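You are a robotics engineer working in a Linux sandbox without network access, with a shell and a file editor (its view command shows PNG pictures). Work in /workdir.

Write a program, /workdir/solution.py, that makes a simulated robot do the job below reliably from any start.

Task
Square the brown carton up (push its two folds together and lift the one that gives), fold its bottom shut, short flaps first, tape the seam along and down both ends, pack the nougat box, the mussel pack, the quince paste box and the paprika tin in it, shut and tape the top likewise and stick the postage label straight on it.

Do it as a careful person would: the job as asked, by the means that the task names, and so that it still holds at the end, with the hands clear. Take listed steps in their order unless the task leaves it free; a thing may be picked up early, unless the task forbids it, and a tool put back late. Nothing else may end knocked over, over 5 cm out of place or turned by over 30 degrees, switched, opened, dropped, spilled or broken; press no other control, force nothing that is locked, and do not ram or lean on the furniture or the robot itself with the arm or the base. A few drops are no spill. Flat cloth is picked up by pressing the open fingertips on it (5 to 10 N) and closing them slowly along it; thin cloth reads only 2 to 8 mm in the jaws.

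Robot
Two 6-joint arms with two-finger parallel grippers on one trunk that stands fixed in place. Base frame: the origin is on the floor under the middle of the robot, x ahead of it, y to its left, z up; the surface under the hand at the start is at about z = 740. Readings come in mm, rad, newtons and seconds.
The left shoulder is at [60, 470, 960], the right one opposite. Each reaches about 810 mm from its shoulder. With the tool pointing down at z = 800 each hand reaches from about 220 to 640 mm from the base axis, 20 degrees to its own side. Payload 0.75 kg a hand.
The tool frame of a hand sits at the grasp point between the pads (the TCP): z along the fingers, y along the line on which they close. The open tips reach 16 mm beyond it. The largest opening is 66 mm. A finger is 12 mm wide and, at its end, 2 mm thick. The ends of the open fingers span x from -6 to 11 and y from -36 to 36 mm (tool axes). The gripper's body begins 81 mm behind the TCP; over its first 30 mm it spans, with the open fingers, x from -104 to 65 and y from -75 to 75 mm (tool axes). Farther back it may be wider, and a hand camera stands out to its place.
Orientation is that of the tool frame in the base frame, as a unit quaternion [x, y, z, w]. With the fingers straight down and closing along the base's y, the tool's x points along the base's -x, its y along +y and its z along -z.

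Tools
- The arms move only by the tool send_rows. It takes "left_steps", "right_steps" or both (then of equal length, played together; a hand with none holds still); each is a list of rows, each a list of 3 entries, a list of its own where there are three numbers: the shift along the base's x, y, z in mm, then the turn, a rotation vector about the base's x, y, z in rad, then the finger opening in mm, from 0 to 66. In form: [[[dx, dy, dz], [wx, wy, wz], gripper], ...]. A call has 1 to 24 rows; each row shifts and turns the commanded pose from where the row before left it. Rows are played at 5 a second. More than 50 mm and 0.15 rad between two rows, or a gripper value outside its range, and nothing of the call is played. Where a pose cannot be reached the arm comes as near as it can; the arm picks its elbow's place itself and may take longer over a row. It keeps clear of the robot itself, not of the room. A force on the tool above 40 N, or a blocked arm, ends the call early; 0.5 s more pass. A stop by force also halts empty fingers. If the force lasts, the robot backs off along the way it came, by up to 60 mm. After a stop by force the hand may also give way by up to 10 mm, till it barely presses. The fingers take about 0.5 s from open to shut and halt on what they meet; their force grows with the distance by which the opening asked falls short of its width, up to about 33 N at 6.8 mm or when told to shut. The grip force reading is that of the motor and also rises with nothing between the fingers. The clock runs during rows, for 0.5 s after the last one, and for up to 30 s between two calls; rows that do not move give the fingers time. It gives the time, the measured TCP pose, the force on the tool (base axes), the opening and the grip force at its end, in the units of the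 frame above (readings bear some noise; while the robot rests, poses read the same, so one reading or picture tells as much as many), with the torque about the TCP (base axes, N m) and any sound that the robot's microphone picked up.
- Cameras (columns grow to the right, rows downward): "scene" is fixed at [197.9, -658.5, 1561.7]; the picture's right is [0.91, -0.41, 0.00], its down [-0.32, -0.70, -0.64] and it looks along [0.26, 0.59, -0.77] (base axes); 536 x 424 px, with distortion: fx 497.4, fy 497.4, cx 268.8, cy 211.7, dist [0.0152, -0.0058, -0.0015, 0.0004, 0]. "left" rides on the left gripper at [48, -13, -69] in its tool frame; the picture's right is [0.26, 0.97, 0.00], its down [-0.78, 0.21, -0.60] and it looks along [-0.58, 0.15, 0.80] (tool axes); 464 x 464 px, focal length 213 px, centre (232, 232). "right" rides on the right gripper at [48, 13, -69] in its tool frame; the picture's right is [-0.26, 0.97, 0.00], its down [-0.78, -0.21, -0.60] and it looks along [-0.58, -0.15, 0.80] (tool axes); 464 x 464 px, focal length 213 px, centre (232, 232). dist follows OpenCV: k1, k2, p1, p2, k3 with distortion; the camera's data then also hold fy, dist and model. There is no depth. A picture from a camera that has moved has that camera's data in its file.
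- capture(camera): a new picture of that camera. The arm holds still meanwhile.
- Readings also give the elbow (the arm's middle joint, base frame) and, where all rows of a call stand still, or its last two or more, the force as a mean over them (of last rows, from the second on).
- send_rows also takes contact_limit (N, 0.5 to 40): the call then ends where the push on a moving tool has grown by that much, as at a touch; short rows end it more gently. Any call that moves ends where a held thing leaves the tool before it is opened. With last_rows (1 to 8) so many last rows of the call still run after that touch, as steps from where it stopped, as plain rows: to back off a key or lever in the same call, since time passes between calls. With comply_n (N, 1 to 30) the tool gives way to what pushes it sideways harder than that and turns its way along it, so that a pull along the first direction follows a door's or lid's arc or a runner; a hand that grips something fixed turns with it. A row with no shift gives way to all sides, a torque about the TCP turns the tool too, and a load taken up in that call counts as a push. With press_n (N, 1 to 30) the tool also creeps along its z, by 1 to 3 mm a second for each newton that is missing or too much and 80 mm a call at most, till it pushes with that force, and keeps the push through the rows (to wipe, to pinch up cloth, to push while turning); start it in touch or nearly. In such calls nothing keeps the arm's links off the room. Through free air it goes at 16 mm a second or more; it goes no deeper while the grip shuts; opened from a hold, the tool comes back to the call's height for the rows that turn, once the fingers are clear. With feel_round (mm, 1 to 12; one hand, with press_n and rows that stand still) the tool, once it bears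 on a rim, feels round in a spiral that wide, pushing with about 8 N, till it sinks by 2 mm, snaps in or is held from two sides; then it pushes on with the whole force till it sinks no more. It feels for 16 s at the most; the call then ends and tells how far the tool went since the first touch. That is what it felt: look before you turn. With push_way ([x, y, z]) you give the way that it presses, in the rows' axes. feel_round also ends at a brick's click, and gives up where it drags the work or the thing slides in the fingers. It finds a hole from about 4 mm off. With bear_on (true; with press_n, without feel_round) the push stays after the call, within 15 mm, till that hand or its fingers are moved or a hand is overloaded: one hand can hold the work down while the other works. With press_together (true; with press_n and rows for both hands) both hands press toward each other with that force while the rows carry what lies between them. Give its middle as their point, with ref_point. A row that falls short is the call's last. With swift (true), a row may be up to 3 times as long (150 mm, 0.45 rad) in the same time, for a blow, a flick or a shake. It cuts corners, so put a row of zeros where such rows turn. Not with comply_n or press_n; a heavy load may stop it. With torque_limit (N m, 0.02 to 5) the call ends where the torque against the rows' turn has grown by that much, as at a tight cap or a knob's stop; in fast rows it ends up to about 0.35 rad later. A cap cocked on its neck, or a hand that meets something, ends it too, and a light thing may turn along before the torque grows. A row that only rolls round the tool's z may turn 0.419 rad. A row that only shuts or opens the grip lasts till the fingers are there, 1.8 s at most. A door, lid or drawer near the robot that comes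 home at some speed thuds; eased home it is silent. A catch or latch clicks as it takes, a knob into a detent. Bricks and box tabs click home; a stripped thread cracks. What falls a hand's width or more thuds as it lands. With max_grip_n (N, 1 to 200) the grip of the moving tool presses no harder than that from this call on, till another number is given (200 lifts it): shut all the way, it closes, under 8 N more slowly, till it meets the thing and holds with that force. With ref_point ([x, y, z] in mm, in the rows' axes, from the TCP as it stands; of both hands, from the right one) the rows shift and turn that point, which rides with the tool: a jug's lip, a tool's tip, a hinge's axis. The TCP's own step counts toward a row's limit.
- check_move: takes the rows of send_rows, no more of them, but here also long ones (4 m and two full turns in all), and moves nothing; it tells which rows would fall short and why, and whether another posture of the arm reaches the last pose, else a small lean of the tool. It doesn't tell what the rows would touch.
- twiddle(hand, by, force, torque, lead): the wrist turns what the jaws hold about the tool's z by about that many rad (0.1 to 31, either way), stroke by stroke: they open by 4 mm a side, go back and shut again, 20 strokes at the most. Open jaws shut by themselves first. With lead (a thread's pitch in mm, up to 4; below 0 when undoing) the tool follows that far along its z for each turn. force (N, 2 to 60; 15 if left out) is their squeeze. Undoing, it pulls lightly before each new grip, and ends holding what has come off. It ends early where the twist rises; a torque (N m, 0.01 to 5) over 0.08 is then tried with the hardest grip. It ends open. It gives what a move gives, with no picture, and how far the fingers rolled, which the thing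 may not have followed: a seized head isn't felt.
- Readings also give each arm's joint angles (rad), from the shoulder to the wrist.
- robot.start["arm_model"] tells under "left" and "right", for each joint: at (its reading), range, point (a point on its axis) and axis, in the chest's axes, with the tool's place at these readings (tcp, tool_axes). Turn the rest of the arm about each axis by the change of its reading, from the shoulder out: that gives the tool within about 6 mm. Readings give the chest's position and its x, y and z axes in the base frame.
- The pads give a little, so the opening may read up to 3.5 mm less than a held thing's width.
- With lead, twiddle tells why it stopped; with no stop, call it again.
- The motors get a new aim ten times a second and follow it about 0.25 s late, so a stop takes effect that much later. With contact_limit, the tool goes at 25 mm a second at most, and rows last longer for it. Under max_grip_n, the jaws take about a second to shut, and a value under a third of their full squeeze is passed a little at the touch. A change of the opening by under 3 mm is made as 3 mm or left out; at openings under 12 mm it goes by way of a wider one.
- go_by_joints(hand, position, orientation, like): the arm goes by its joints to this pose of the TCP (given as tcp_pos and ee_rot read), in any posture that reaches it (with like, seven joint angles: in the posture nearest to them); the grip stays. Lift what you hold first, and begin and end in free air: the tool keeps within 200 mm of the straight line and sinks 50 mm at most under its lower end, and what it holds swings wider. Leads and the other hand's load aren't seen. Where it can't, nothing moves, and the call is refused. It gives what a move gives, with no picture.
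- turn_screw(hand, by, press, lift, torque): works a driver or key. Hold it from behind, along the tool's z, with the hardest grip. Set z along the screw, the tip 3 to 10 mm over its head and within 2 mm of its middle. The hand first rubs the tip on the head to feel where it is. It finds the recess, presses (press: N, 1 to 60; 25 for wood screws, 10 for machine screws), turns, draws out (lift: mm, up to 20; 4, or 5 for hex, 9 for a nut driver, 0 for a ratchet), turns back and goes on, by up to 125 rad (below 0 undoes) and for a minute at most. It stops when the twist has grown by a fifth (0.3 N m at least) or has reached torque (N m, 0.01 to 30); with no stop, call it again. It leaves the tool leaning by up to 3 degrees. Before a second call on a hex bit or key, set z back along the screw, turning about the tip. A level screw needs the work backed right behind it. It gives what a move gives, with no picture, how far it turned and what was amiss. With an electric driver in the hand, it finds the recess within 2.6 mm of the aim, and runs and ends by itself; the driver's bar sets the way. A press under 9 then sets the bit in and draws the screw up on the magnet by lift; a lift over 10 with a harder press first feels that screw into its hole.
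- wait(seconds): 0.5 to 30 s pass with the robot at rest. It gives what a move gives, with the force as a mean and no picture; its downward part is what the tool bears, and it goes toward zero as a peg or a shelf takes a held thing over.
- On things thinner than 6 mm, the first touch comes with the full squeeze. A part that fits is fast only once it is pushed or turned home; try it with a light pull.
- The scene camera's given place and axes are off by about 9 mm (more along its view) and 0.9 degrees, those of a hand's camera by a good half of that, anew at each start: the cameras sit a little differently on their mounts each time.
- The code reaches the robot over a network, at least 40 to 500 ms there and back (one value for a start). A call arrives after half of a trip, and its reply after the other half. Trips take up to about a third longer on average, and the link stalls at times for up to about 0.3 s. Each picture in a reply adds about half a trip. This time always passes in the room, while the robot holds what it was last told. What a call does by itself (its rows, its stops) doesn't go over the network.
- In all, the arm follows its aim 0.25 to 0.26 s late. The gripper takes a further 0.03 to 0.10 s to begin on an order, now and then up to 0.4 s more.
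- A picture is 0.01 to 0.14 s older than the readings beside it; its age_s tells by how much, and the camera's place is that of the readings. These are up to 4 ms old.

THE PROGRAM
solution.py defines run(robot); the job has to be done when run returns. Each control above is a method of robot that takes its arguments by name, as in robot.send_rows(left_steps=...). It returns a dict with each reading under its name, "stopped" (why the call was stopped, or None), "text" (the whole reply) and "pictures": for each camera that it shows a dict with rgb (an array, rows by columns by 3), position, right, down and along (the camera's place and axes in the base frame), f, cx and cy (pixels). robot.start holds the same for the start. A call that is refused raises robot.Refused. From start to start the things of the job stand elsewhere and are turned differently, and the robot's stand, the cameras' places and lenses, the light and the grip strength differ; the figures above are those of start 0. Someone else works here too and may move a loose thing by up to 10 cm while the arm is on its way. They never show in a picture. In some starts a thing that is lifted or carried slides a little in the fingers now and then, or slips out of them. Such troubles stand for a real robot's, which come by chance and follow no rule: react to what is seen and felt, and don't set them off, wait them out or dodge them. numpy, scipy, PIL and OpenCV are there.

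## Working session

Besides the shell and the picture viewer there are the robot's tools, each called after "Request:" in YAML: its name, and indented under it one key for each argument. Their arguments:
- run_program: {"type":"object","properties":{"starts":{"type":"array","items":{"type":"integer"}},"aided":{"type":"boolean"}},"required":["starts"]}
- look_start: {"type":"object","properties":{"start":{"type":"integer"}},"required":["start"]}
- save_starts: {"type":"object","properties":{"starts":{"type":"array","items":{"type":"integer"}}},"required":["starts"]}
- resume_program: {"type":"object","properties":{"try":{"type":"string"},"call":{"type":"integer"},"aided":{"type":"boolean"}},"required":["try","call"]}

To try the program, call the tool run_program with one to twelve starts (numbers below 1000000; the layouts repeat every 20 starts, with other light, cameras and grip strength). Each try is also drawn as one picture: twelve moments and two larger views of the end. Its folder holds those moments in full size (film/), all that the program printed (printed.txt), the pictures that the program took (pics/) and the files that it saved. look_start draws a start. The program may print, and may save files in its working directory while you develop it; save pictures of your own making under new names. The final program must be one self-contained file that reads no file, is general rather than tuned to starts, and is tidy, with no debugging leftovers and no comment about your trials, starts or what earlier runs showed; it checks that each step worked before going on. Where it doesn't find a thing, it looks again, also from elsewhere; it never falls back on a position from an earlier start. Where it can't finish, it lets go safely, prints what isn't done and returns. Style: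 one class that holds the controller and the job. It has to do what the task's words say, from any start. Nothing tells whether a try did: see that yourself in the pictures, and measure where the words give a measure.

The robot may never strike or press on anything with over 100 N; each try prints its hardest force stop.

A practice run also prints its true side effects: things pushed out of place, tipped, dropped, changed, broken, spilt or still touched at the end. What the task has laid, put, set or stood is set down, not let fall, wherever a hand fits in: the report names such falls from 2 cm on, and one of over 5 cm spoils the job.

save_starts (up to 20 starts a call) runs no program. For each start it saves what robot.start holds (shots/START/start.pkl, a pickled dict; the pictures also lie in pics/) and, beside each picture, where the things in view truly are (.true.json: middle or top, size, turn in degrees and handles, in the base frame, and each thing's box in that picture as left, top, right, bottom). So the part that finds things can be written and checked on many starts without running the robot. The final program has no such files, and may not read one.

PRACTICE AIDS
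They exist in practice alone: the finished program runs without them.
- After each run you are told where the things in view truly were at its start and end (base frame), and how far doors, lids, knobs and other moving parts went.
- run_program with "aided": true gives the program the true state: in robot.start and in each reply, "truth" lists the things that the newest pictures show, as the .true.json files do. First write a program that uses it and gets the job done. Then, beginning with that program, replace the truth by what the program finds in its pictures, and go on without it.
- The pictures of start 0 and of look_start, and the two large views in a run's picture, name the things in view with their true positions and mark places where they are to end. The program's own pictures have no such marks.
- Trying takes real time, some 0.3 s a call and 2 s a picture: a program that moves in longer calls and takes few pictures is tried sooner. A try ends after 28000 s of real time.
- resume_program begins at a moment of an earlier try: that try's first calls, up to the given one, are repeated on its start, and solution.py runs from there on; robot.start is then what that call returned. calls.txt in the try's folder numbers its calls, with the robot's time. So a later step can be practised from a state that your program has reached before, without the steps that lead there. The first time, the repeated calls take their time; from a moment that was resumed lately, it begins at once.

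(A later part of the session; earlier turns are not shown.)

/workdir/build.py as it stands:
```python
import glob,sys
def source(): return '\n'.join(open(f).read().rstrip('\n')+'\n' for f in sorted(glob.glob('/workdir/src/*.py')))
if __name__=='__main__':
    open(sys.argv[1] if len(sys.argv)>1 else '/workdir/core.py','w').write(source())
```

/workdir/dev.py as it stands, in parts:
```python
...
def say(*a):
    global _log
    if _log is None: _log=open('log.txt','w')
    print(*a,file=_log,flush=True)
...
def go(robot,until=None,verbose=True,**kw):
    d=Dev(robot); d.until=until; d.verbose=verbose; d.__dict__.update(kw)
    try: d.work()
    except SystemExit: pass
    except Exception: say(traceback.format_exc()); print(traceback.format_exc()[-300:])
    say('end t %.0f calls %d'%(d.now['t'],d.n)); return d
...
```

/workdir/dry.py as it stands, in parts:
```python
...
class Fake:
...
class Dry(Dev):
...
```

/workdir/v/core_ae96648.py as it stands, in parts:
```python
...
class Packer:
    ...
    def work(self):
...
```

```bash
cd /workdir; cat src/70_pack.py src/80_label.py; cat dev.py
```

```text
    # ------------------------------------------------------------------ packing

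    def plan_spread(self, carton):
        """Each hand bends a long flap outward, so that a hand fits in."""
        strokes = []
        for hand, index in long_sides(carton).items():
            inward, start = SIDE[hand] * lid(carton)[2], np.clip(carton.flaps[TOP, index], -30, 25)
            rot, tilt, _, roll = tool_options([15, 22, 30, 38, 46], heading(inward) + np.arange(-75, 76, 15))
            across = np.degrees(np.arctan2(rot[..., 2] @ inward, -rot[:, 2, 2]))
            pos = [on_flap(flap(carton, TOP, index, angle), -1, rot)
                   for angle in np.r_[start + 15, start + 15, np.linspace(start, -95, 7)]]
            pos = [pos[0] + 50 * Z, *pos[1:], pos[-1] + 60 * Z - 15 * inward, pos[-1] + 110 * Z]
            cost = np.where(across < 39, (tilt + across) / 20 + 2 * (roll == 0), np.inf)
            strokes.append(self.choose(hand, np.stack(pos, 1), rot[:, None], cost, 12, 0, opening=0,
                                       ignore=(f"carton flap {TOP}{index}",)))
        return self.kept_apart(strokes, 1)

    def spread(self):
        strokes = self.plan_spread(self.carton)
        self.begin(*strokes)
        self.settle(*SIDE)
        self.trace(strokes, [1], 20)
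        self.trace(strokes, range(2, 9), 10)
        self.call("wait", seconds=3)
        self.believe(folded(self.carton, TOP, {FRONT: -52, BACK: -52}))
        self.trace(strokes, [9, 10], 15)
        self.see_carton(loose=[TOP])

    def size_of(self, name):
        return 2 * self.things[name].shape.boxes[0].half

    def plan_move(self, hand, name, place, grips, there, turning, heights):
        """Takes a thing at its place by one of some grips, and sets it down there, turned so, from some heights."""
        pos, rot, cost = grips
        end = there + (turning @ pos[..., None])[..., 0]
        path = [(end + height, turning @ rot) for height in heights]
        if place is not None:
            path = [(placed(pos, place) + z * Z, spin(Z, place[3]) @ rot) for z in (85, 25, 0, 15, 70)] + path
        width = self.size_of(name)[1]
        stroke = self.choose(hand, *stacked(path), cost, 12, -4,
                             leap=[] if place is None else [4], opening=min(width + 10, OPEN),
                             touch=(name, "table", "board", f"carton flap {BOTTOM}"))
        return changed(stroke, grip=(pos[stroke.index], rot[stroke.index]), opening=min(width + 22, OPEN))

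    def plan_pack(self, carton, name, hand, place=None):
        """Things at the ends go in leaning about their inner lower edge, to keep the hand off the short flaps."""
        (_, ahead, left), size, way = lid(carton), self.size_of(name), np.sign(SLOTS[name][0])
        pos, rot, cost = box_grips(size, [-16, -8, 0, 8, 16], [-16, -8, 0, 8, 16])
        i, lean, yaw = grid(np.arange(len(pos)), [12, 16, 20, 24] if way else [0], [0, 180])
        leaning, half = spin(left, -way * lean), way * size[1] / 2 * ahead
        return self.plan_move(hand, name, place, (pos[i], rot[i], cost[i] + lean / 8),
                              self.slot(carton, name)[:3] - half + leaning @ half,
                              leaning @ spin(Z, heading(left) + yaw),
                              [z * Z - way * inward * ahead for z, inward in ((195, 8), (110, 8), (30, 4), (0, 0))])

    def plan_relay(self, name, spot):
        grips = box_grips(self.size_of(name), [-40, -25, -12, 0, 12, 25, 40], [0])
        i, yaw = grid(np.arange(len(grips[0])), [0, 180])
        return self.plan_move("left", name, self.things[name].place, [column[i] for column in grips], spot[:3],
                              spin(Z, spot[3] + yaw), np.outer([70, 35, 12, -2], Z))

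    def slot(self, carton, name):
        """The place of a thing in the carton."""
        _, ahead, left = lid(carton)
        x, y, _ = carton.pos + SLOTS[name][0] * ahead + SLOTS[name][1] * left
        return vec(x, y, self.table + 2 * BOARD, heading(left))

    def meeting_spots(self):
        """Spots of the table where the left hand could leave a thing for the right one, and how bad each is."""
        points = plane(np.arange(max(self.table_edge + 45, 240), 560, 15), np.arange(-260, 260, 15), self.table).reshape(-1, 3)
        bad = sum(np.maximum(norm((points - shoulder(hand))[:, :2]) - reach, 0) / 15
                  for hand, reach in (("left", 610), ("right", 560)))
        for height, wanted in ((20, 80), (70, 80), (110, 110), (150, 110)):
            room = [box_distance(b, points + height * Z) for name, b in self.world.items()
                    if not name.startswith(("table", "board"))]
            bad = bad + np.maximum(wanted - np.min(room, 0), 0) / 15
        rim = np.abs(self.on_board(points))
        return points, bad + np.maximum(35 - rim, 0) / 3

    def on_board(self, points):
        """How far points lie within the rim of the goods' board, seen from above."""
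        board = self.world["board of goods"]
        return -box_distance(changed(board, half=board.half + 1000 * Z), points)

    def meeting_spot(self, name):
        """The place where the left hand best leaves a thing for the right one."""
        points, bad = self.meeting_spots()
        i, yaw = grid(np.argsort(bad)[:120], np.arange(0, 180, 15))
        places = np.column_stack([points[i], yaw])
        corners = self.on_board(placed(self.things[name].shape.edges[:, :3], places))
        places[:, 2] += TRAY * (corners.min(-1) > 0)
        order = np.argsort(bad[i] + self.rng.random(len(i)))
        best, least = None, np.inf
        for count, place in enumerate(places[order][((corners.min(-1) > 0) | (corners.max(-1) < -8))[order]][:150]):
            if count > 25 and least < np.inf:
                break
            room = self.room_for(placed(self.things[name].shape.edges[:, :3], place) + 12 * Z)
            with suppress(RuntimeError):
                strain = self.plan_relay(name, place).strain + self.plan_pack(self.carton, name, "right", place).strain
                if room > 15 and strain < least:
                    best, least = place, strain
        if best is None:
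            raise RuntimeError(f"there is no spot to pass the {name} on")
        return best

    def move_good(self, name, plan, place):
        stroke, size = self.approach(name, plan), self.size_of(name)
        hand, (pos, rot) = stroke.hand, stroke.grip
        self.grasp(name, stroke, size[1], 15, fill(box((size[2] / 2 * Z - pos) @ rot, size, rot.T), 12))
        self.travel(hand, stroke.q[5], pace=0.8)
        for j, step in ((6, 20), (7, 12)):
            self.trace([stroke], [j], step)
            self.settle(hand)
        self.trace([stroke], [8], 6)
        self.let_go(hand, min(size[1] + 10, OPEN))
        self.note(name, self.things[name].shape, place)
        self.trace([stroke], [7, 6, 5], 15)
        if self.spot(name, [self.snapshot(hand)]) is None:
            self.find_again(name)

    def pack_good(self, name):
        """Takes a thing to the carton, or to where the hand that reaches into the carton can take it."""
        def plan(hand):
            return self.plan_pack(self.carton, name, hand, self.things[name].place)

        strains = {}
        for hand in SIDE:
            with suppress(RuntimeError):
                strains[hand] = plan(hand).strain
        hand = min(strains, key=strains.get, default=None)
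        if hand and (strains[hand] < 12 or self.things[name].place[1] < 60):
            self.move_good(name, lambda: plan(hand), self.slot(self.carton, name))
            self.see_carton(loose=[TOP], hands=[hand])
        else:
            spot = self.meeting_spot(name)
            self.move_good(name, lambda: self.plan_relay(name, spot), spot)

    def packed(self, name):
        return (np.abs((self.things[name].place[:3] - self.carton.pos) @ self.carton.rot[:, ::2])
                < (LENGTH / 2, WIDTH / 2)).all()

    def pack(self):
        def whole_plan(carton):
            strokes = [self.plan_pack(carton, name, "right") for name in list(GOODS)[:2]]
            return strokes + [Record(strain=2 * self.meeting_spots()[1].min())]

        for _ in range(3):
            if self.carton.flaps[TOP, [FRONT, BACK]].max() > -30:
                self.bring(self.plan_spread, self.carry, (380, -150, -20))
                self.attempt(self.spread)
        self.bring(whole_plan, self.carry, (380, -280, -10), (35, 70, 15))
        for name in GOODS:
            for _ in range(8):
                if not self.packed(name):
                    self.attempt(self.pack_good, name)
            if not self.packed(name):
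                raise RuntimeError(f"the {name} is not in the carton")
            self.inside.append(name)
            del self.world[name]
            self.imagine(self.carton)
    # ------------------------------------------------------------------ labelling

    def plan_label(self, carton):
        """Pinches a corner of the label's free end and lays it lengthwise on a long flap, hanging end first."""
        (top, ahead, left), place = lid(carton), self.things["label"].place
        azimuth, roll, yaw = grid([-75, -68, -60, 60, 68, 75], [0, 180], [0, 180])
        rot, side = frame(tilted(65, azimuth), y=Z) @ spin(Z, roll), np.outer(-np.sign(azimuth), Y)
        corner = (13 - LABEL[0] / 2) * X + (LABEL[1] / 2 - 15) * side
        back, pos = -unit(rot[..., 2] * [1, 1, 0]), corner - rot @ TIP
        path = [(placed(pos + off, place), spin(Z, place[3]) @ rot) for off in
                (60 * back + 35 * Z, 32 * back, 0, 10 * Z - 15 * X, 130 * Z - 30 * X)]
        turning = spin(Z, heading(ahead) + yaw)
        offs = [z * Z - inward * unit(corner) for z, inward in ((120, 16), (85, 16), (65, 16), (45, 10), (25, 4), (10, 1), (0, 0))]
        path += [(top + 3 * Z + (turning @ (pos + 31 * side + off)[..., None])[..., 0], turning @ rot)
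                 for off in offs + [35 * back + 2 * Z, 65 * back + 60 * Z]]
        pos, rot = stacked(path)
        strokes = []
        for hand in SIDE:
            with suppress(RuntimeError):
                strokes.append(self.choose(hand, pos, rot, (75 - np.abs(azimuth)) / 10, 8, -5, leap=[4], opening=20,
                                           ignore=("label",), touch=("carton",)))
        if not strokes:
            raise RuntimeError("no hand can take the label to the carton")
        stroke = min(strokes, key=lambda stroke: stroke.strain)
        middle = top + 31 * turning[stroke.index] @ side[stroke.index]
        return changed(stroke, opening=26, place=vec(*middle, heading(ahead) + yaw[stroke.index]))

    def lay_label(self):
        stroke = self.approach("label", lambda: self.plan_label(self.carton))
        hand, (place, rot) = stroke.hand, (self.things["label"].place, stroke.rot[2])
        hanging = box((place[:3] - 35 * Z - stroke.pos[2]) @ rot, (90, LABEL[1], 70), rot.T @ spin(Z, place[3]))
        self.grasp("label", stroke, 0, 200, fill(hanging, 20))
        self.travel(hand, stroke.q[5], pace=0.4)
        self.settle(hand)
        self.trace([stroke], range(6, 12), 6)
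        self.let_go(hand, 12)
        self.trace([stroke], [12], 5)
        self.trace([stroke], [13])
        self.things["label"] = Record(shape=label_shape("card"), place=stroke.place)
        self.see_carton()
        self.find_again("label")

    def plan_smooth(self):
        """A fingertip rubs the label from its middle to each end, along three lines."""
        place = self.things["label"].place
        marks = [(x * end, y, z) for y in (0, -27, 27) for end in (1, -1) for x, z in ((0, 20), (0, 0), (50, 0), (50, 20))]
        points = placed(np.array([(0, 0, 70)] + marks + [(0, 0, 70)], float), place)
        rot, tilt, _, _ = tool_options([10, 25, 40], place[3] + vec(-90, 90))
        pos = np.stack([touching(point, Z, rot) for point in points], 1)
        return self.choose("right", pos, rot[:, None], tilt / 20, opening=0, touch=("carton", "label"))

    def smooth(self):
        stroke = self.plan_smooth()
        self.begin(stroke)
        for j in range(1, len(stroke.pos) - 1, 4):
            self.trace([stroke], [j])
            self.trace([stroke], [j + 1], 8, pushes={"right": -4 * Z})
            self.trace([stroke], [j + 2], 10)
            self.trace([stroke], [j + 3], pushes={"right": np.zeros(3)})
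        self.trace([stroke], [-1])

    def labelled(self):
        off = np.abs((self.things["label"].place[:3] - self.carton.pos) @ self.carton.rot[:, ::2])
        return (off < (HALF_LONG, HALF_WIDE)).all()

    def stick_label(self):
        for _ in range(4):
            if not self.labelled():
                self.bring(lambda carton: [self.plan_label(carton)], self.shove, (370, -130, -10), (35, 60, 15))
                self.attempt(self.lay_label)
        if not self.labelled():
            raise RuntimeError("the label is not on the carton")
        self.attempt(self.smooth)
        if abs(wrap(self.things["label"].place[3] - heading(lid(self.carton)[1]), 180)) > 8:
            raise RuntimeError("the label sits askew")
import sys, glob, pickle, time, traceback, os, copy
sys.path.insert(0,'/workdir')
import build
_src=build.source(); _core='/workdir/v/core_%x.py'%(__import__('zlib').crc32(_src.encode()))
if not os.path.exists(_core): open(_core,'w').write(_src)
exec(compile(_src,_core,'exec'))
np.set_printoptions(suppress=True,precision=2,linewidth=200)
_log=None
def say(*a):
    global _log
    if _log is None: _log=open('log.txt','w')
    print(*a,file=_log,flush=True)
I=lambda v:' '.join('%.0f'%x for x in np.ravel(v))
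def carton_truth(truth,old=None):
    T={t['name'].replace('brown carton ',''):t for t in truth}
    ths=[T[n]['now'] if n[0] in 'lr' else 180-T[n]['now'] for n in T if n.endswith(' wall')]
    if not ths and old is None: return None
    th=ths[0] if ths else old.angle; e=vec(np.cos(np.radians(th)),0,np.sin(np.radians(th))); m=vec(e[2],0,-e[0])
    C={'front':-72.5*e-1.85*Z,'back':72.5*e+1.85*Z,'left':-105*X-1.85*m,'right':105*X+1.85*m}
    P,Q=[],[]
    for n,t in T.items():
        w=n.split()
        if n=='brown carton': P.append(C['front']);Q.append(t['centre'])
        elif n.endswith(' wall'): P.append(C[w[0]]);Q.append(t['centre'])
        elif n.endswith(' flap'): P.append(C[w[0]]+Y*(48.5 if w[0] in('front','back') else 45)*(1 if w[1]=='top' else -1));Q.append(t['pivot'])
    P,Q=np.array(P),np.array(Q,float)
    if len(P)<3: return None
    R=Rotation.align_vectors(Q-Q.mean(0),P-P.mean(0))[0].as_matrix(); c=Q.mean(0)-R@P.mean(0)
    F=np.zeros((2,4)) if old is None else old.flaps.copy(); seen=np.zeros((2,4),bool)
    for n,t in T.items():
        if n.endswith(' flap'): ij=int(n.split()[1]=='top'),'frbl'.index(n[0]); F[ij]=t['now']; seen[ij]=True
    return Record(pos=c,rot=R,angle=th,flaps=F,seen=seen,res=np.abs(P@R.T+c-Q).max())
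TN={'label':'postage label','gun':'red tape gun'}
def kstr(k): return 'c %s yaw %.1f up %s th %.0f fl %s | %s'%(I(k.pos),heading(k.rot[:,0]),I(k.rot[2]*100),k.angle,I(k.flaps[0]),I(k.flaps[1]))
def slim(v): return changed(v,tone=None,edges=None,clear=np.packbits(v.clear>0.5))
def fat(v,white):
    v=changed(v,clear=np.unpackbits(v.clear)[:v.rgb.shape[0]*v.rgb.shape[1]].reshape(v.rgb.shape[:2]).astype('f')); v.tone=(tones(v.rgb)-white[v.camera][0])*white[v.camera][1]; v.edges=edge_fields(v); return v
class Dev(Packer):
    verbose=False; depth=0
    def __init__(s,robot):
        s.n=0; s.truth={}; s.fresh=[]; s.T=np.eye(3),np.zeros(3); s.done=[]; s.k=None; s.npic=0
        Packer.__init__(s,robot); st=robot.start
        if st['t']>0:
            for f in sorted(glob.glob('/workdir/runs/*/ck_%.2f.pkl'%st['t']))[::-1]:
                d=pickle.load(open(f,'rb'))
                if all(np.allclose(d['now'][h+'_tcp_pos'],st[h+'_tcp_pos'],atol=.5) for h in SIDE):
                    d.pop('now'); s.__dict__.update(d); say('loaded',f); break
            else: print('NO CHECKPOINT'); raise SystemExit
    def ck(s,name=''):
        s.call('wait',seconds=.5)
        d={k:v for k,v in s.__dict__.items() if k not in('robot','troubles','verbose','depth','until')}
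        pickle.dump(d,open('ck_%.2f.pkl'%s.now['t'],'wb')); say('CK',name,'call',s.n,'t %.0f'%s.now['t'])
    def call(s,name,**kw):
        try: r=Packer.call(s,name,**kw)
        except s.robot.Refused as e: say('  REFUSED',name,e); raise
        s.n+=1
        if name=='capture':
            s.fresh=[t for t in s.fresh if t['t']>s.now['t']-25]+[dict(t,t=s.now['t']) for t in r.get('truth',[])]
            for t in r.get('truth',[]): s.truth[t['name']]=t
        if r.get('stopped'): say('  [%d] STOPPED'%s.n,r['stopped'][:140])
        for k in r:
            if 'out of reach' in k or ('heard' in k and 'rip' not in str(r[k])): say('  [%d] !'%s.n,k[:30],r[k])
        return r
    def rep(s,*hs,tag=''):
        out=[]
        for h in hs:
            p,R=s.pose(h); pc,Rc=s.goal(h)
            out.append(f"{h[0]} {I(p)} e {I(p-pc)} F {I(s.now[h+'_force'])}"+(f" gap {s.gap(h)}" if s.grip[h]<66 else ''))
        say(f"    [{s.n}]",tag,' | '.join(out))
    def follow(s,paths,*a,**k):
        Packer.follow(s,paths,*a,**k)
        if s.verbose and sys._getframe(1).f_code.co_name not in('pass_through','settle'): s.rep(*paths,tag=where())
    def mine(s,p): return s.T[0]@vec(*p)+s.T[1]
    def true_carton(s):
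        last=max([t['t'] for t in s.fresh]+[0]); k=carton_truth([t for t in s.fresh if t['t']>=last-12],s.k)
        if k is None: return None
        s.k=k; return changed(k,pos=s.mine(k.pos),rot=s.T[0]@k.rot)
    def state(s,tag=''):
        s.call('capture',camera='scene'); k=s.true_carton(); say('    ',tag,'true',k and kstr(k)); return k
    def centre(s,n):
        t=s.things[n]; return t.place[:3]+(t.shape.boxes[0].centre if n in GOODS else 0)
    def align(s):
        ns=[n for n in s.things if TN.get(n,n) in s.truth]; k=carton_truth(list(s.truth.values()))
        if not ns: return
        P=np.array([s.truth[TN.get(n,n)]['centre'] for n in ns]+[k.pos]); Q=np.array([s.centre(n) for n in ns]+[s.carton.pos])
        R=Rotation.align_vectors((Q-Q.mean(0))*[1,1,0],(P-P.mean(0))*[1,1,0])[0].as_matrix(); t=Q.mean(0)-R@P.mean(0); t[2]=s.table-TABLE; s.T=R,t
        say('frame: yaw %.1f shift at centre'%heading(R[:,0]),I(s.mine((400,-150,740))-(400,-150,740)),'res',[I(r) for r in P@R.T+t-Q],'edge %.0f'%s.table_edge,[n for n in('leaflet','basin') if n not in s.world])
    def map_table(s,views):
        Packer.map_table(s,views); s.align(); say('offsets',[np.degrees(s.offset[h]) for h in SIDE],kstr(s.carton))
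    def match_carton(s,guesses,views,**f):
        t0=time.process_time(); k=Packer.match_carton(guesses,views,**f); t=s.true_carton()
        pickle.dump(dict(guesses=guesses,views=[slim(v) for v in views],f=f,white=s.white,true=t,fit=k,table=s.table,world=s.world),open('fit_%04d.pkl'%s.n,'wb'))
        say('   [%d] fit %.2f'%(s.n,k.score),kstr(k),'(%s, %.0f s)'%(''.join(v.camera[0] for v in views),time.process_time()-t0))
        if t: say('         true   ',kstr(t),' err',I(k.pos-t.pos),'%.1f'%wrap(heading(k.rot[:,0])-heading(t.rot[:,0]),360))
        return k
    def place_flat(s,fit):
        Packer.place_flat(s,fit); t=s.true_carton(); say('   flat e %.2f c %.2f'%(fit.edge,fit.colour),kstr(s.carton),'| true',t and kstr(t))
    def spot(s,n,views):
        old=s.things[n]; r=Packer.spot(s,n,views); t=s.truth.get(TN.get(n,n)); f=refine(s.things[n].shape,s.things[n].place,views,first=3)
        pickle.dump(dict(name=n,thing=old,views=[slim(v) for v in views],white=s.white,true=t and dict(t,mine=s.mine(t['centre'])),table=s.table,world=s.world),open('spot_%04d.pkl'%s.n,'wb'))
        say('   [%d] spot'%s.n,n,'moved',r and '%.1f'%r,'e %.2f c %.2f'%(f.edge,f.colour),I(s.things[n].place),*(['err',I(s.centre(n)-s.mine(t['centre'])),'%.1f'%wrap(s.things[n].place[3]-t['yaw']-heading(s.T[0][:,0]),90),'tilt',t['tilt']] if t else [])); return r
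    def best_place(s,plan,usual,spread):
        t0=time.process_time(); pl,l=Packer.best_place(s,plan,usual,spread); k=put_at(s.carton,*pl)
        say('  place',I(k.pos[:2]),'%.0f'%wrap(heading(k.rot[:,0]),180),'strain %.1f'%l,'now',I(s.carton.pos[:2]),'%.0f'%wrap(heading(s.carton.rot[:,0]),180),'strain %.1f'%s.strain(plan,s.carton),'(%.0f s)'%(time.process_time()-t0)); return pl,l
    def attempt(s,step,*a):
        name=step.__name__+' '+' '.join(str(x) if not isinstance(x,Record) else I(x.pos[:2]) for x in a)
        s.ck(name)
        if getattr(s,'until',None) and s.until(s,name): raise SystemExit
        def logged(*a):
            try: step(*a)
            except s.troubles as e: say('  FAILED',name,':',e,'@',' < '.join('%s:%d'%(f.name,f.lineno) for f in traceback.extract_tb(e.__traceback__)[::-1][:5] if 'core' in f.filename)); raise
        logged.__name__=step.__name__
        return Packer.attempt(s,logged,*a)
    def steps(s):
        def wrapped(n,f):
            def g():
                say('==',n,'t %.0f'%s.now['t'])
                try: f()
                except s.troubles as e: say('GAVE UP',e,'@',' < '.join('%s:%d'%(f.name,f.lineno) for f in traceback.extract_tb(e.__traceback__)[::-1][:6] if 'core' in f.filename)); raise
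                s.done.append(n)
            return g
        return {n:wrapped(n,f) for n,f in Packer.steps(s).items() if n not in s.done}
def where():
    f=sys._getframe(1)
    while f and f.f_code.co_name in('follow','glide','trace','shift','press','set_grip','roll_to','where'): f=f.f_back
    return '%s:%d'%(f.f_code.co_name,f.f_lineno)
def why(d,h,q,opening=None,touch=(),ignore=()):
    c,r,soft=d.balls(h,q,opening); out=[]
    for n,b in d.world.items():
        if n.startswith(tuple(ignore)): continue
        f=soft if n.startswith(tuple(touch)) else 0; D=box_distance(b,c[...,f:,:])-r[f:]; j,m=np.unravel_index(D.argmin(),D.shape)
        p,R=forward(h,q[j]); out.append((D.min(),n,j,I((c[j,m+f]-p)@R)))
    return '; '.join('%s %.0f @%d (%s)'%(n,x,j,l) for x,n,j,l in sorted(out)[:2])
def go(robot,until=None,verbose=True,**kw):
    d=Dev(robot); d.until=until; d.verbose=verbose; d.__dict__.update(kw)
    try: d.work()
    except SystemExit: pass
    except Exception: say(traceback.format_exc()); print(traceback.format_exc()[-300:])
    say('end t %.0f calls %d'%(d.now['t'],d.n)); return d
def choose_dev(s,hand,pos,rot,cost=0.0,want=20.0,least=3.0,leap=(),opening=OPEN,touch=(),ignore=()):
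    talk=getattr(s,'talk',True) and not any(f.name in('strain','reach_toward','meeting_spot','peek','plan_label') for f in traceback.extract_stack()[-8:]) and sys._getframe(4).f_code.co_name!='pack_good' or getattr(s,'talk',0)==2
    try: b=Packer.choose(s,hand,pos,rot,cost,want,least,leap,opening,touch,ignore)
    except RuntimeError:
        if talk:
            try: b=Packer.choose(s,hand,pos,rot,cost,want,-200,leap,opening,touch,ignore); say('   no option',hand,sys._getframe(1).f_code.co_name,why(s,hand,b.q,opening,touch,ignore))
            except RuntimeError:
                P,R=np.broadcast_arrays(np.asarray(pos,float)[...,None],rot); q=np.concatenate([inverse(hand,P[...,0],R,f) for f in(0,1)]); r=q-s.offset[hand]
                say('   no option',hand,sys._getframe(1).f_code.co_name,'of',len(q),'reach',(q[...,2]>ELBOW_BEND+.43).sum(0),'limits',((np.minimum(r-LOW,HIGH-r).min(-1)>.05)&(np.abs(r[...,4])>.2)&(q[...,2]>ELBOW_BEND+.43)).sum(0))
        raise
    if talk and s.clearance(hand,b.q,opening,touch,ignore+('arm',)).min()<min(want,10)-5: say('   tight',hand,sys._getframe(1).f_code.co_name,why(s,hand,b.q,opening,touch,ignore))
    return b
Dev.choose=choose_dev
```

```bash
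cd /workdir; cat dry.py dryall.sh solution.py ed.py last.sh; tail -25 v/dry0.txt
```

```text
exec(open('/workdir/dev.py').read())
class Fake:
    class Refused(Exception): pass
    def __init__(s,n): s.start=pickle.load(open('/workdir/shots/%d/start.pkl'%n,'rb'))
class Dry(Dev):
    rows=0
    def call(s,name,**kw):
        s.n+=1; r=dict(s.now); r['stopped']=None
        k=max([len(v) for n,v in kw.items() if n.endswith('_steps')]+[0]); r['t']+=k/5+.8+kw.get('seconds',0)+3*(name=='go_by_joints')
        for h in SIDE:
            p,R=forward(h,s.aim[h]); r[h+'_tcp_pos']=p.tolist(); r[h+'_ee_rot']=Rotation.from_matrix(R).as_quat().tolist(); r[h+'_joint angles']=np.insert(s.aim[h],2,0).tolist()
            r[h+'_finger_gap']=max(s.grip[h],s.width.get(h,0))
        s.now=r; s.heard+='rip snap'; return r
    width={}
    def grasp(s,name,stroke,width,*a):
        s.width={stroke.hand:width}; Packer.grasp(s,name,stroke,width,*a)
    def unload(s,h): s.width={}; return Packer.unload(s,h)
    def snapshot(s,c): s.call('capture'); return None
    def ck(s,name=''): say('CK',name,'t %.0f'%s.now['t'],'cpu %.0f'%(time.process_time()-s.t0))
    def match_carton(s,guesses,views,**f): return changed(guesses[0],score=1)
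    def spot(s,n,views): s.note(n,s.things[n].shape,s.things[n].place); return 0
    def see_flat(s): s.look(vec(*s.carton.pos[:2],s.table),0,distance=340); return True
    def taped(s):
        top, ahead, left = lid(s.carton)
        for way in (1,-1): s.peek("right", top + way * HALF_LONG * ahead, heading(way * ahead - 0.7 * left), 40, 200)
        return upper_end(s.carton) in s.sealed
    def lay_tape(s,h): Packer.lay_tape(s,h); s.sealed=s.sealed+[upper_end(s.carton)]
    sealed=[]
    def survey(s):
        s.__dict__.update(pickle.load(open('/workdir/v/map%d.pkl'%s.layout,'rb'))); s.homes={}
        for h in SIDE: s.restart(h); s.rest(h)
    def attempt(s,step,*a):
        s.ck(step.__name__+' '+' '.join(str(x) if not isinstance(x,Record) else I(x.pos[:2]) for x in a)); step(*a)
if __name__=='__main__':
    _log=sys.stdout
    for n in map(int,sys.argv[1:]):
        say('######## layout',n); d=Dry(Fake(n)); d.layout=n; d.t0=time.process_time()
        try: d.work()
        except Exception: say(traceback.format_exc())
        say('end t %.0f calls %d cpu %.0f'%(d.now['t'],d.n,time.process_time()-d.t0))
#!/bin/bash
export OMP_NUM_THREADS=1 OPENBLAS_NUM_THREADS=1
cd /workdir; echo ${@:-$(seq 0 19)} | tr ' ' '\n' | xargs -P2 -I{} sh -c 'timeout 400 python3 dry.py {} > v/dry{}.txt 2>&1'
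for n in ${@:-$(seq 0 19)}; do echo "$n: $(grep -h 'GAVE UP\|Error\|^end' v/dry$n.txt | cut -c1-150 | tr '\n' ' ') | $(grep -h '  place' v/dry$n.txt | awk '{printf "%s,%s,%s:%s  ",$2,$3,$4,$6}')"; done
exec(open('/workdir/dev.py').read())
def run(robot): go(robot,until=lambda s,n:n.startswith('stand_up') or s.now['t']>330)
def sub(f,a,b,n=1):
    f=f if '.' in f else __import__('glob').glob('/workdir/src/%s*'%f)[0]
    s=open(f).read(); assert a in s,(f,a); assert n==0 or s.count(a)==1,('ambiguous',f,a); open(f,'w').write(s.replace(a,b))
def between_(f,a,b,new):
    f=f if '.' in f else __import__('glob').glob('/workdir/src/%s*'%f)[0]
    s=open(f).read(); i=s.index(a); j=s.index(b,i+1) if b else len(s); open(f,'w').write(s[:i]+new+s[j:])
#!/bin/bash
# usage: last.sh [cols scale glob]  -> prints log of newest run, montage of its pictures in v/a.png
R=${R:-$(ls -d /workdir/runs/*/ | sort | tail -1)}; echo $R; grep -v '^\[{' $R/log.txt | cut -c1-${W:-170} | tail -${N:-80}
cd $R/pics; F=$(ls ${3:-*.png} | grep -v ^000_ | tail -${M:-12}); [ -n "$F" ] && python3 /workdir/mont.py /workdir/v/a.png ${1:-4} ${2:-0.8} $F
######## layout 0
== looking over the table t 0
== squaring the carton up t 6
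  place 419 -284 -61 strain 3.3 now 447 -271 55 strain inf (12 s)
CK drag 419 -284 t 6 cpu 12
CK drag 419 -284 t 31 cpu 12
CK open_up 2.0 t 57 cpu 13
CK stand_up  t 99 cpu 13
  place 382 -253 -68 strain 0.7 now 400 -249 -61 strain 1.2 (1 s)
CK bend_square  t 122 cpu 14
== shutting and taping its bottom t 159
  place 370 -208 -18 strain 9.3 now 400 -249 -61 strain inf (8 s)
CK carry 370 -208 t 159 cpu 23
CK crease 1 t 178 cpu 23
CK crease 3 t 204 cpu 23
CK seal  t 243 cpu 23
== turning it over t 366
CK roll_over  t 366 cpu 24
== packing it t 414
  place 347 -169 -11 strain 4.0 now 370 -208 -18 strain 6.5 (3 s)
CK carry 347 -169 t 414 cpu 27
CK carry 347 -169 t 431 cpu 27
GAVE UP the carton cannot be moved there @ reach_toward:1480 < carry:1531 < bring:1462 < pack:2144
Stopped, as the carton cannot be moved there. Not done: packing it, shutting and taping its top, sticking the label on.
end t 444 calls 210 cpu 27
```

```bash
cd /workdir; cat src/16_shapes.py src/17_fit.py src/14_match.py; cat topview.py | head -40
```

```text
def solid(size, colour, step=9.0):
    """The shape of a box that stands on its origin."""
    b = box((0, 0, size[2] / 2), size)
    xs, ys = (np.linspace(6 - half, half - 6, count) for half, count in zip(b.half, (5, 3)))
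    return Record(boxes=[b], edges=box_edges(b, step), spots=spots(colour, xs, ys, size[2]))


def gun_shape():
    """The tape gun on its side, with its origin at the height of its middle."""
    boxes = gun_boxes(np.zeros(3), np.eye(3))
    rim = [ring((35, 9, 27), 54), ring((35, 9, 27), 38)]
    marks = [spots("red", [-140, -110, -80, -50], [-18], 14), spots("red", [15, 55], [-11, 29], 29),
             spots("orange", [-11, 81], [9], 29), spots("orange", [35], [-37, 55], 29)]
    return Record(boxes=[box((35, 9, 0), (76, 76, 52)), boxes["gun handle"]], spots=np.vstack(marks),
                  edges=np.vstack(rim + [box_edges(boxes["gun handle"])]))


def label_shape(ground="slate"):
    """The label on a ground of some colour; its x points from the free end to the yellow band."""
    band = strokes([(40, -38, 0)], [(40, 38, 0)])
    marks = [spots("white", [-50, -15, 15], [-34, 34], 0), spots("yellow", [48], [-33, 0, 33], 0),
             spots(ground, [0, 65], [-48, 48], 0)]
    return Record(boxes=[], edges=np.vstack([box_edges(box((0, 0, 0), LABEL + (0,)), 6), band]), spots=np.vstack(marks))


def flat_shape():
    """The flat carton; its x points from the fold at the short upper wall to the other fold."""
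    long, wide, top = (LENGTH + WIDTH) / 2, HINGE[0] + FLAP, 2 * BOARD
    slots = strokes([(WIDTH - long, s * HINGE[0], top) for s in (-1, 1)], [(WIDTH - long, s * wide, top) for s in (-1, 1)], 4)
    return Record(boxes=[], edges=np.vstack([box_edges(box((0, 0, top), (2 * long, 2 * wide, 0)), 12), slots]),
                  spots=spots("card", np.linspace(-160, 160, 5), [-105, 0, 105], top))


def tray_shape(size, inside=None):
    """A white board or basin on the wooden table, by its upper rim."""
    edges = box_edges(box((0, 0, size[2]), (size[0], size[1], 0)), 14)
    rim = edges[::3]
    outward = np.abs(rim[:, [4, 3, 5]]) * np.sign(rim[:, :3])
    marks = [np.hstack([rim[:, :3] + outward * by, np.tile(np.ravel(COLOURS[colour]), (len(rim), 1))])
             for colour, by in ((("white", -6), ("wood", 12)) if inside is None else (("white", -5),))]
    if inside:
        marks.append(spots(inside, [-30, 0, 30], [-40, 0, 40], size[2] - 10))
    return Record(boxes=[], edges=edges, spots=np.vstack(marks))


def leaflet_box(place):
    """The leaflet that leans back from its lower edge at place."""
    rot = spin(Z, place[3]) @ spin(Y, -60.5)
    return box(place[:3] + rot @ vec(152, 0, -10), (304, 423, 20), rot)


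def leaflet_shape():
    b = leaflet_box(np.zeros(4))
    marks = spots("white", [12, 150], [-200, -100, 0, 100, 200], 0)
    marks[:, :3] = marks[:, :3] @ b.rot.T
    return Record(boxes=[], edges=box_edges(box(b.rot[:, 0] * 152, (304, 423, 0), b.rot), 14), spots=marks)


def table_edge_shape():
    return Record(boxes=[], edges=strokes([(0, -400, 0)], [(0, 400, 0)], 20),
                  spots=spots("wood", [10], np.linspace(-400, 400, 15), 0))


def carton_shape(carton):
    """The edges of a carton as it is folded, with its origin below its middle at zero height."""
    boxes = carton_boxes(changed(carton, pos=carton.pos * Z))
    edges = [box_edges(b, 12) for name, b in boxes.items() if "wall" in name]
    edges += [flap_edges(changed(carton, pos=carton.pos * Z), end, index) for end in (BOTTOM, TOP) for index in range(4)]
    return Record(boxes=list(boxes.values()), edges=np.vstack(edges), spots=np.zeros((0, 9)))


def flap_edges(carton, end, index, angle=None):
    f = flap(carton, end, index, angle)
    root = f.hinge + wall(carton, index).out * BOARD / 2 + np.outer((-0.5, 0.5), f.along * f.length)
    edge = root + FLAP * f.way
    return strokes([root[0], edge[0], edge[1]], [edge[0], edge[1], root[1]], 9)


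def fit_flap(carton, end, index, views, span):
    """The angle at which a flap's edges show best, near the one it is thought to have."""
    angles = carton.flaps[end, index] + np.arange(-span, span + 1, 3.0)
    edges = np.array([flap_edges(carton, end, index, angle) for angle in angles])
    others = [b for name, b in carton_boxes(carton).items() if name != f"carton flap {end}{index}"]
    total = np.zeros(len(angles))
    for view in views:
        votes, known = edge_votes(view, edges[..., :3], edges[..., 3:], 1)
        total += ((votes - 0.15 * known) * ~hidden(edges[..., :3], view.pos, others)).mean(-1)
    return angles[np.argmax(total - 0.001 * np.abs(angles - carton.flaps[end, index]))]


def fit_carton(guess, views, reach=24.0, swing=12.0, loose=(), shear=0.0):
    """The carton that fits the views best near a guess, and how well it fits.

    The flaps of the ends in loose may stand at other angles than guessed, and the folds may be
    off by up to shear degrees.
    """
    def at(carton, place):
        return changed(turned(carton, spin(Z, place[3])), pos=place[:3] + carton.pos * Z)

    def polish(carton, first):
        fit = refine(carton_shape(carton), vec(*carton.pos[:2], 0, 0), views, first=first)
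        return changed(at(carton, fit.place), score=fit.edge)

    def sheared(carton, by):
        lowest = carton_points(carton)[:, 2].min()
        carton = changed(carton, angle=carton.angle + by)
        carton = turned(carton, spin(Z, by / 3 * carton.rot[2, 1]))
        return changed(carton, pos=carton.pos + (lowest - carton_points(carton)[:, 2].min()) * Z)

    shifts, starts = np.arange(-reach, reach + 1, 8.0), []
    places = np.column_stack(grid(guess.pos[0] + shifts, guess.pos[1] + shifts, [0], np.arange(-swing, swing + 1, 4.0)))
    for by in np.arange(-(shear // 10), shear // 10 + 1) * 10:
        carton = sheared(guess, by)
        shape = carton_shape(carton)
        shape.edges = shape.edges[::3]
        edge = agreement(shape, places, views, 0, vec(*guess.pos[:2], 0, 0))[0]
        for _ in range(3):
            place = places[np.argmax(edge)]
            starts.append((edge.max(), at(carton, place)))
            edge[(norm(places[:, :2] - place[:2]) < 14) & (np.abs(places[:, 3] - place[3]) < 9)] = -1
    fits = []
    for _, carton in sorted(starts, key=lambda start: -start[0])[:3]:
        carton = polish(carton, 0)
        for span, step in ((60, 4.0), (15, 1.5)):
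            for end in loose:
                carton = folded(carton, end, {i: fit_flap(carton, end, i, views, span) for i in range(4)})
            carton = max([polish(sheared(carton, by), 1) for by in ((0, -step, step) if shear else (0,))],
                         key=lambda fit: fit.score)
        fits.append(carton)
    return max(fits, key=lambda fit: fit.score)

def edge_fields(view):
    """Three ever sharper maps of how surely an edge runs through each pixel, by its doubled angle."""
    smooth = cv2.GaussianBlur(view.tone, (0, 0), 0.6)
    across, down = (cv2.Sobel(smooth, cv2.CV_32F, 1 - k, k) / 8 for k in range(2))
    xx, yy, xy = ((a * b).sum(-1) for a, b in ((across, across), (down, down), (across, down)))
    field = np.stack([xx - yy, 2 * xy], -1) * (view.clear / (xx + yy + 0.03 ** 2))[..., None]
    return [np.dstack([cv2.GaussianBlur(field, (0, 0), blur), view.clear]) for blur in (3.0, 1.5, 0.7)]


def strokes(starts, ends, step=9.0):
    """Points along straight edges, each with the edge's direction: rows of six numbers."""
    rows = []
    for start, end in zip(np.array(starts, float), np.array(ends, float)):
        count = max(int(norm(end - start) / step), 1)
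        part = (np.arange(count)[:, None] + 0.5) / count
        rows.append(np.hstack([start + part * (end - start), np.tile(unit(end - start), (count, 1))]))
    return np.vstack(rows)


def box_edges(b, step=9.0):
    """The edges of a box; those of a thin one are the rim of its middle plane."""
    half = np.where(b.half < 2.5, 0, b.half)
    corners = np.unique(np.array(list(itertools.product((-1, 1), repeat=3))) * half, axis=0)
    pairs = np.array([(p, q) for p, q in itertools.combinations(corners, 2) if (p != q).sum() == 1])
    return strokes(*(pairs @ b.rot.T + b.centre).swapaxes(0, 1), step)


def ring(centre, radius):
    corners = vec(*centre) + radius * spin(Z, np.arange(0, 361, 12.0)) @ X
    return strokes(corners[:-1], corners[1:], radius)


def spots(colour, xs, ys, z):
    """Places on a level face, each with the tones that it should show and their spread."""
    points = plane(xs, ys, z).reshape(-1, 3)
    return np.hstack([points, np.tile(np.ravel(COLOURS[colour]), (len(points), 1))])


def hidden(points, eye, boxes):
    """Which points lie behind one of the boxes as seen from eye."""
    way = unit(eye - points)
    result = np.zeros(points.shape[:-1], bool)
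    for b in boxes:
        start, slope = (points + 6 * way - b.centre) @ b.rot, way @ b.rot + 1e-9
        first, last = np.sort([(side * (b.half + 0.3) - start) / slope for side in (-1, 1)], 0)
        result |= np.maximum(first.max(-1), 0) < last.min(-1)
    return result


def edge_votes(view, points, ways, level):
    """How well edges show at points of the world (-1 to 1), and whether the view can tell."""
    pixels = project(view, points)
    way = project(view, points + ways) - pixels
    x, y = way[..., 0], way[..., 1]
    field = sample(view.edges[level], pixels)
    return (field[..., 0] * (y * y - x * x) - field[..., 1] * 2 * x * y) / (x * x + y * y + 1e-3), field[..., 2]


def colour_votes(view, points, colours):
    """How well points of the world show their colours (0 to 1), and whether the view can tell."""
    pixels = project(view, points)
    off = (sample(view.tone, pixels) - colours[..., :3]) / colours[..., 3:]
    known = sample(view.clear, pixels) * ((view.pos - points)[..., 2] > 0.35 * norm(view.pos - points))
    return known * np.exp(-0.5 * (off * off).sum(-1)), known


def placed(points, places, shift=True):
    """Points of a thing at each of its places, which are rows of x, y, z and yaw."""
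    turned = points @ np.swapaxes(about(2, np.radians(places[..., 3])), -1, -2)
    return turned + places[..., None, :3] * shift


def agreement(shape, places, views, level, near=None):
    """How well a shape's edges and colours show at each of its places.

    What each view can see of the shape is worked out for the place near; without it, only what
    shows from above is used.
    """
    sums = np.zeros((4, len(places)))
    for view in views:
        eye = 1e5 * Z if near is None else (view.pos - near[:3]) @ spin(Z, near[3])
        edges, marks = (rows[~hidden(rows[:, :3], eye, shape.boxes)] for rows in (shape.edges, shape.spots))
        if near is None:
            edges = edges[::len(edges) // 40 + 1]
        votes = edge_votes(view, placed(edges[:, :3], places), placed(edges[:, 3:], places, False), level)
        sums += np.array([vote.sum(-1) for vote in votes + colour_votes(view, placed(marks[:, :3], places), marks[:, 3:])])
    return sums[0] / (sums[1] + 0.2 * len(shape.edges)), sums[2] / (sums[3] + 0.3 * len(shape.spots) + 1e-6)


def best_views(shape, place, views, count=8):
    """The views that show a thing best."""
    points = placed(shape.edges[:, :3], place)
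    worth = [sample(v.clear, project(v, points)).mean() * v.focal[0] / max(norm(v.pos - place[:3]), 250) for v in views]
    return [views[i] for i in np.argsort(worth)[::-1][:count] if worth[i] > 0]


def refine(shape, place, views, height=False, first=0):
    """Moves a shape from a rough place to where it fits best; gives the place and how well it fits."""
    views = best_views(shape, place, views)
    degree = np.degrees(1 / norm(shape.edges[:, :2]).mean())
    moves = np.column_stack(grid(*[[0, -1, 1]] * 2, [0, -1, 1] if height else [0], [0, -degree, degree]))
    for level, step in ((0, 5.0), (1, 2.0), (2, 1.0), (2, 0.4))[first:]:
        for _ in range(8):
            edge, colour = agreement(shape, place + step * moves, views, level, place)
            best = np.argmax(edge + 0.3 * colour * (level == 0))
            place = place + step * moves[best]
            if not best:
                break
    return Record(place=place, edge=edge[best], colour=colour[best], score=edge[best] + 0.6 * colour[best])


def search(shape, views, low, high, z, yaws, tries=4):
    """The best fit of a shape whose origin lies within a level rectangle."""
    step = np.clip(norm(shape.edges[:, :2]).mean() / 8, 7, 12)
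    places = np.column_stack(grid(np.arange(low[0], high[0], step), np.arange(low[1], high[1], step), [z], yaws))
    marks = shape.spots[::len(shape.spots) // 8 + 1]
    if len(places) > 3000:
        votes = np.sum([colour_votes(v, placed(marks[:, :3], places), marks[:, 3:]) for v in views], 0)
        places = places[np.argsort((votes[0] / (votes[1] + 0.5)).sum(-1))[-3000:]]
    edge, colour = agreement(shape, places, views, 0)
    score, fits = edge + 0.3 * colour, []
    for _ in range(tries):
        place = places[np.argmax(score)]
        fits.append(refine(shape, place, views))
        score[(norm(places[:, :2] - place[:2]) < 2.5 * step) & (np.abs(places[:, 3] - place[3]) < 25)] = -1
    return max(fits, key=lambda fit: fit.score)
def topview(worlds,out,cols=4,sc=.42):
    ims=[]
    for title,w in worlds:
        im=np.full((int(800*sc),int(1300*sc),3),255,np.uint8); P=lambda p:np.round(np.stack([(450-p[...,1])*sc,(850-p[...,0])*sc],-1)).astype(np.int32)
        for x in range(100,900,100): cv2.line(im,tuple(P(vec(x,450)).tolist()),tuple(P(vec(x,-850)).tolist()),(230,230,230))
        for y in range(-800,500,100): cv2.line(im,tuple(P(vec(50,y)).tolist()),tuple(P(vec(850,y)).tolist()),(230,230,230) if y else (150,150,150))
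        for n,b in w.items():
            if n=='table': continue
            c=np.array(list(itertools.product((-1,1),repeat=3)))*b.half@b.rot.T+b.centre
            cv2.polylines(im,[cv2.convexHull(P(c))],True,(0,90,200) if 'carton' in n else (0,0,255) if 'papr' in n else (0,150,0) if n in('feeder','label') else (0,0,0))
        cv2.putText(im,str(title),(5,15),0,.5,(0,0,0)); ims.append(im)
    while len(ims)%cols: ims.append(ims[0]*0)
    cv2.imwrite(out,np.vstack([np.hstack(ims[i:i+cols]) for i in range(0,len(ims),cols)]))
```

```bash
cd /workdir; cat > solution.py <<'E'
exec(open('/workdir/dev.py').read())
def run(robot): go(robot,until=lambda s,n:n.startswith('seal') or s.now['t']>520)
E
export OMP_NUM_THREADS=1 OPENBLAS_NUM_THREADS=1
cat > t9.py <<'E'
exec(open('/workdir/dry.py').read().split("if __name__")[0])
_log=sys.stdout
n=int(sys.argv[1]); d=Dry(Fake(n)); d.layout=n; d.t0=0
try: d.work()
except Exception: say(traceback.format_exc())
E
```

```text
(no output)
```

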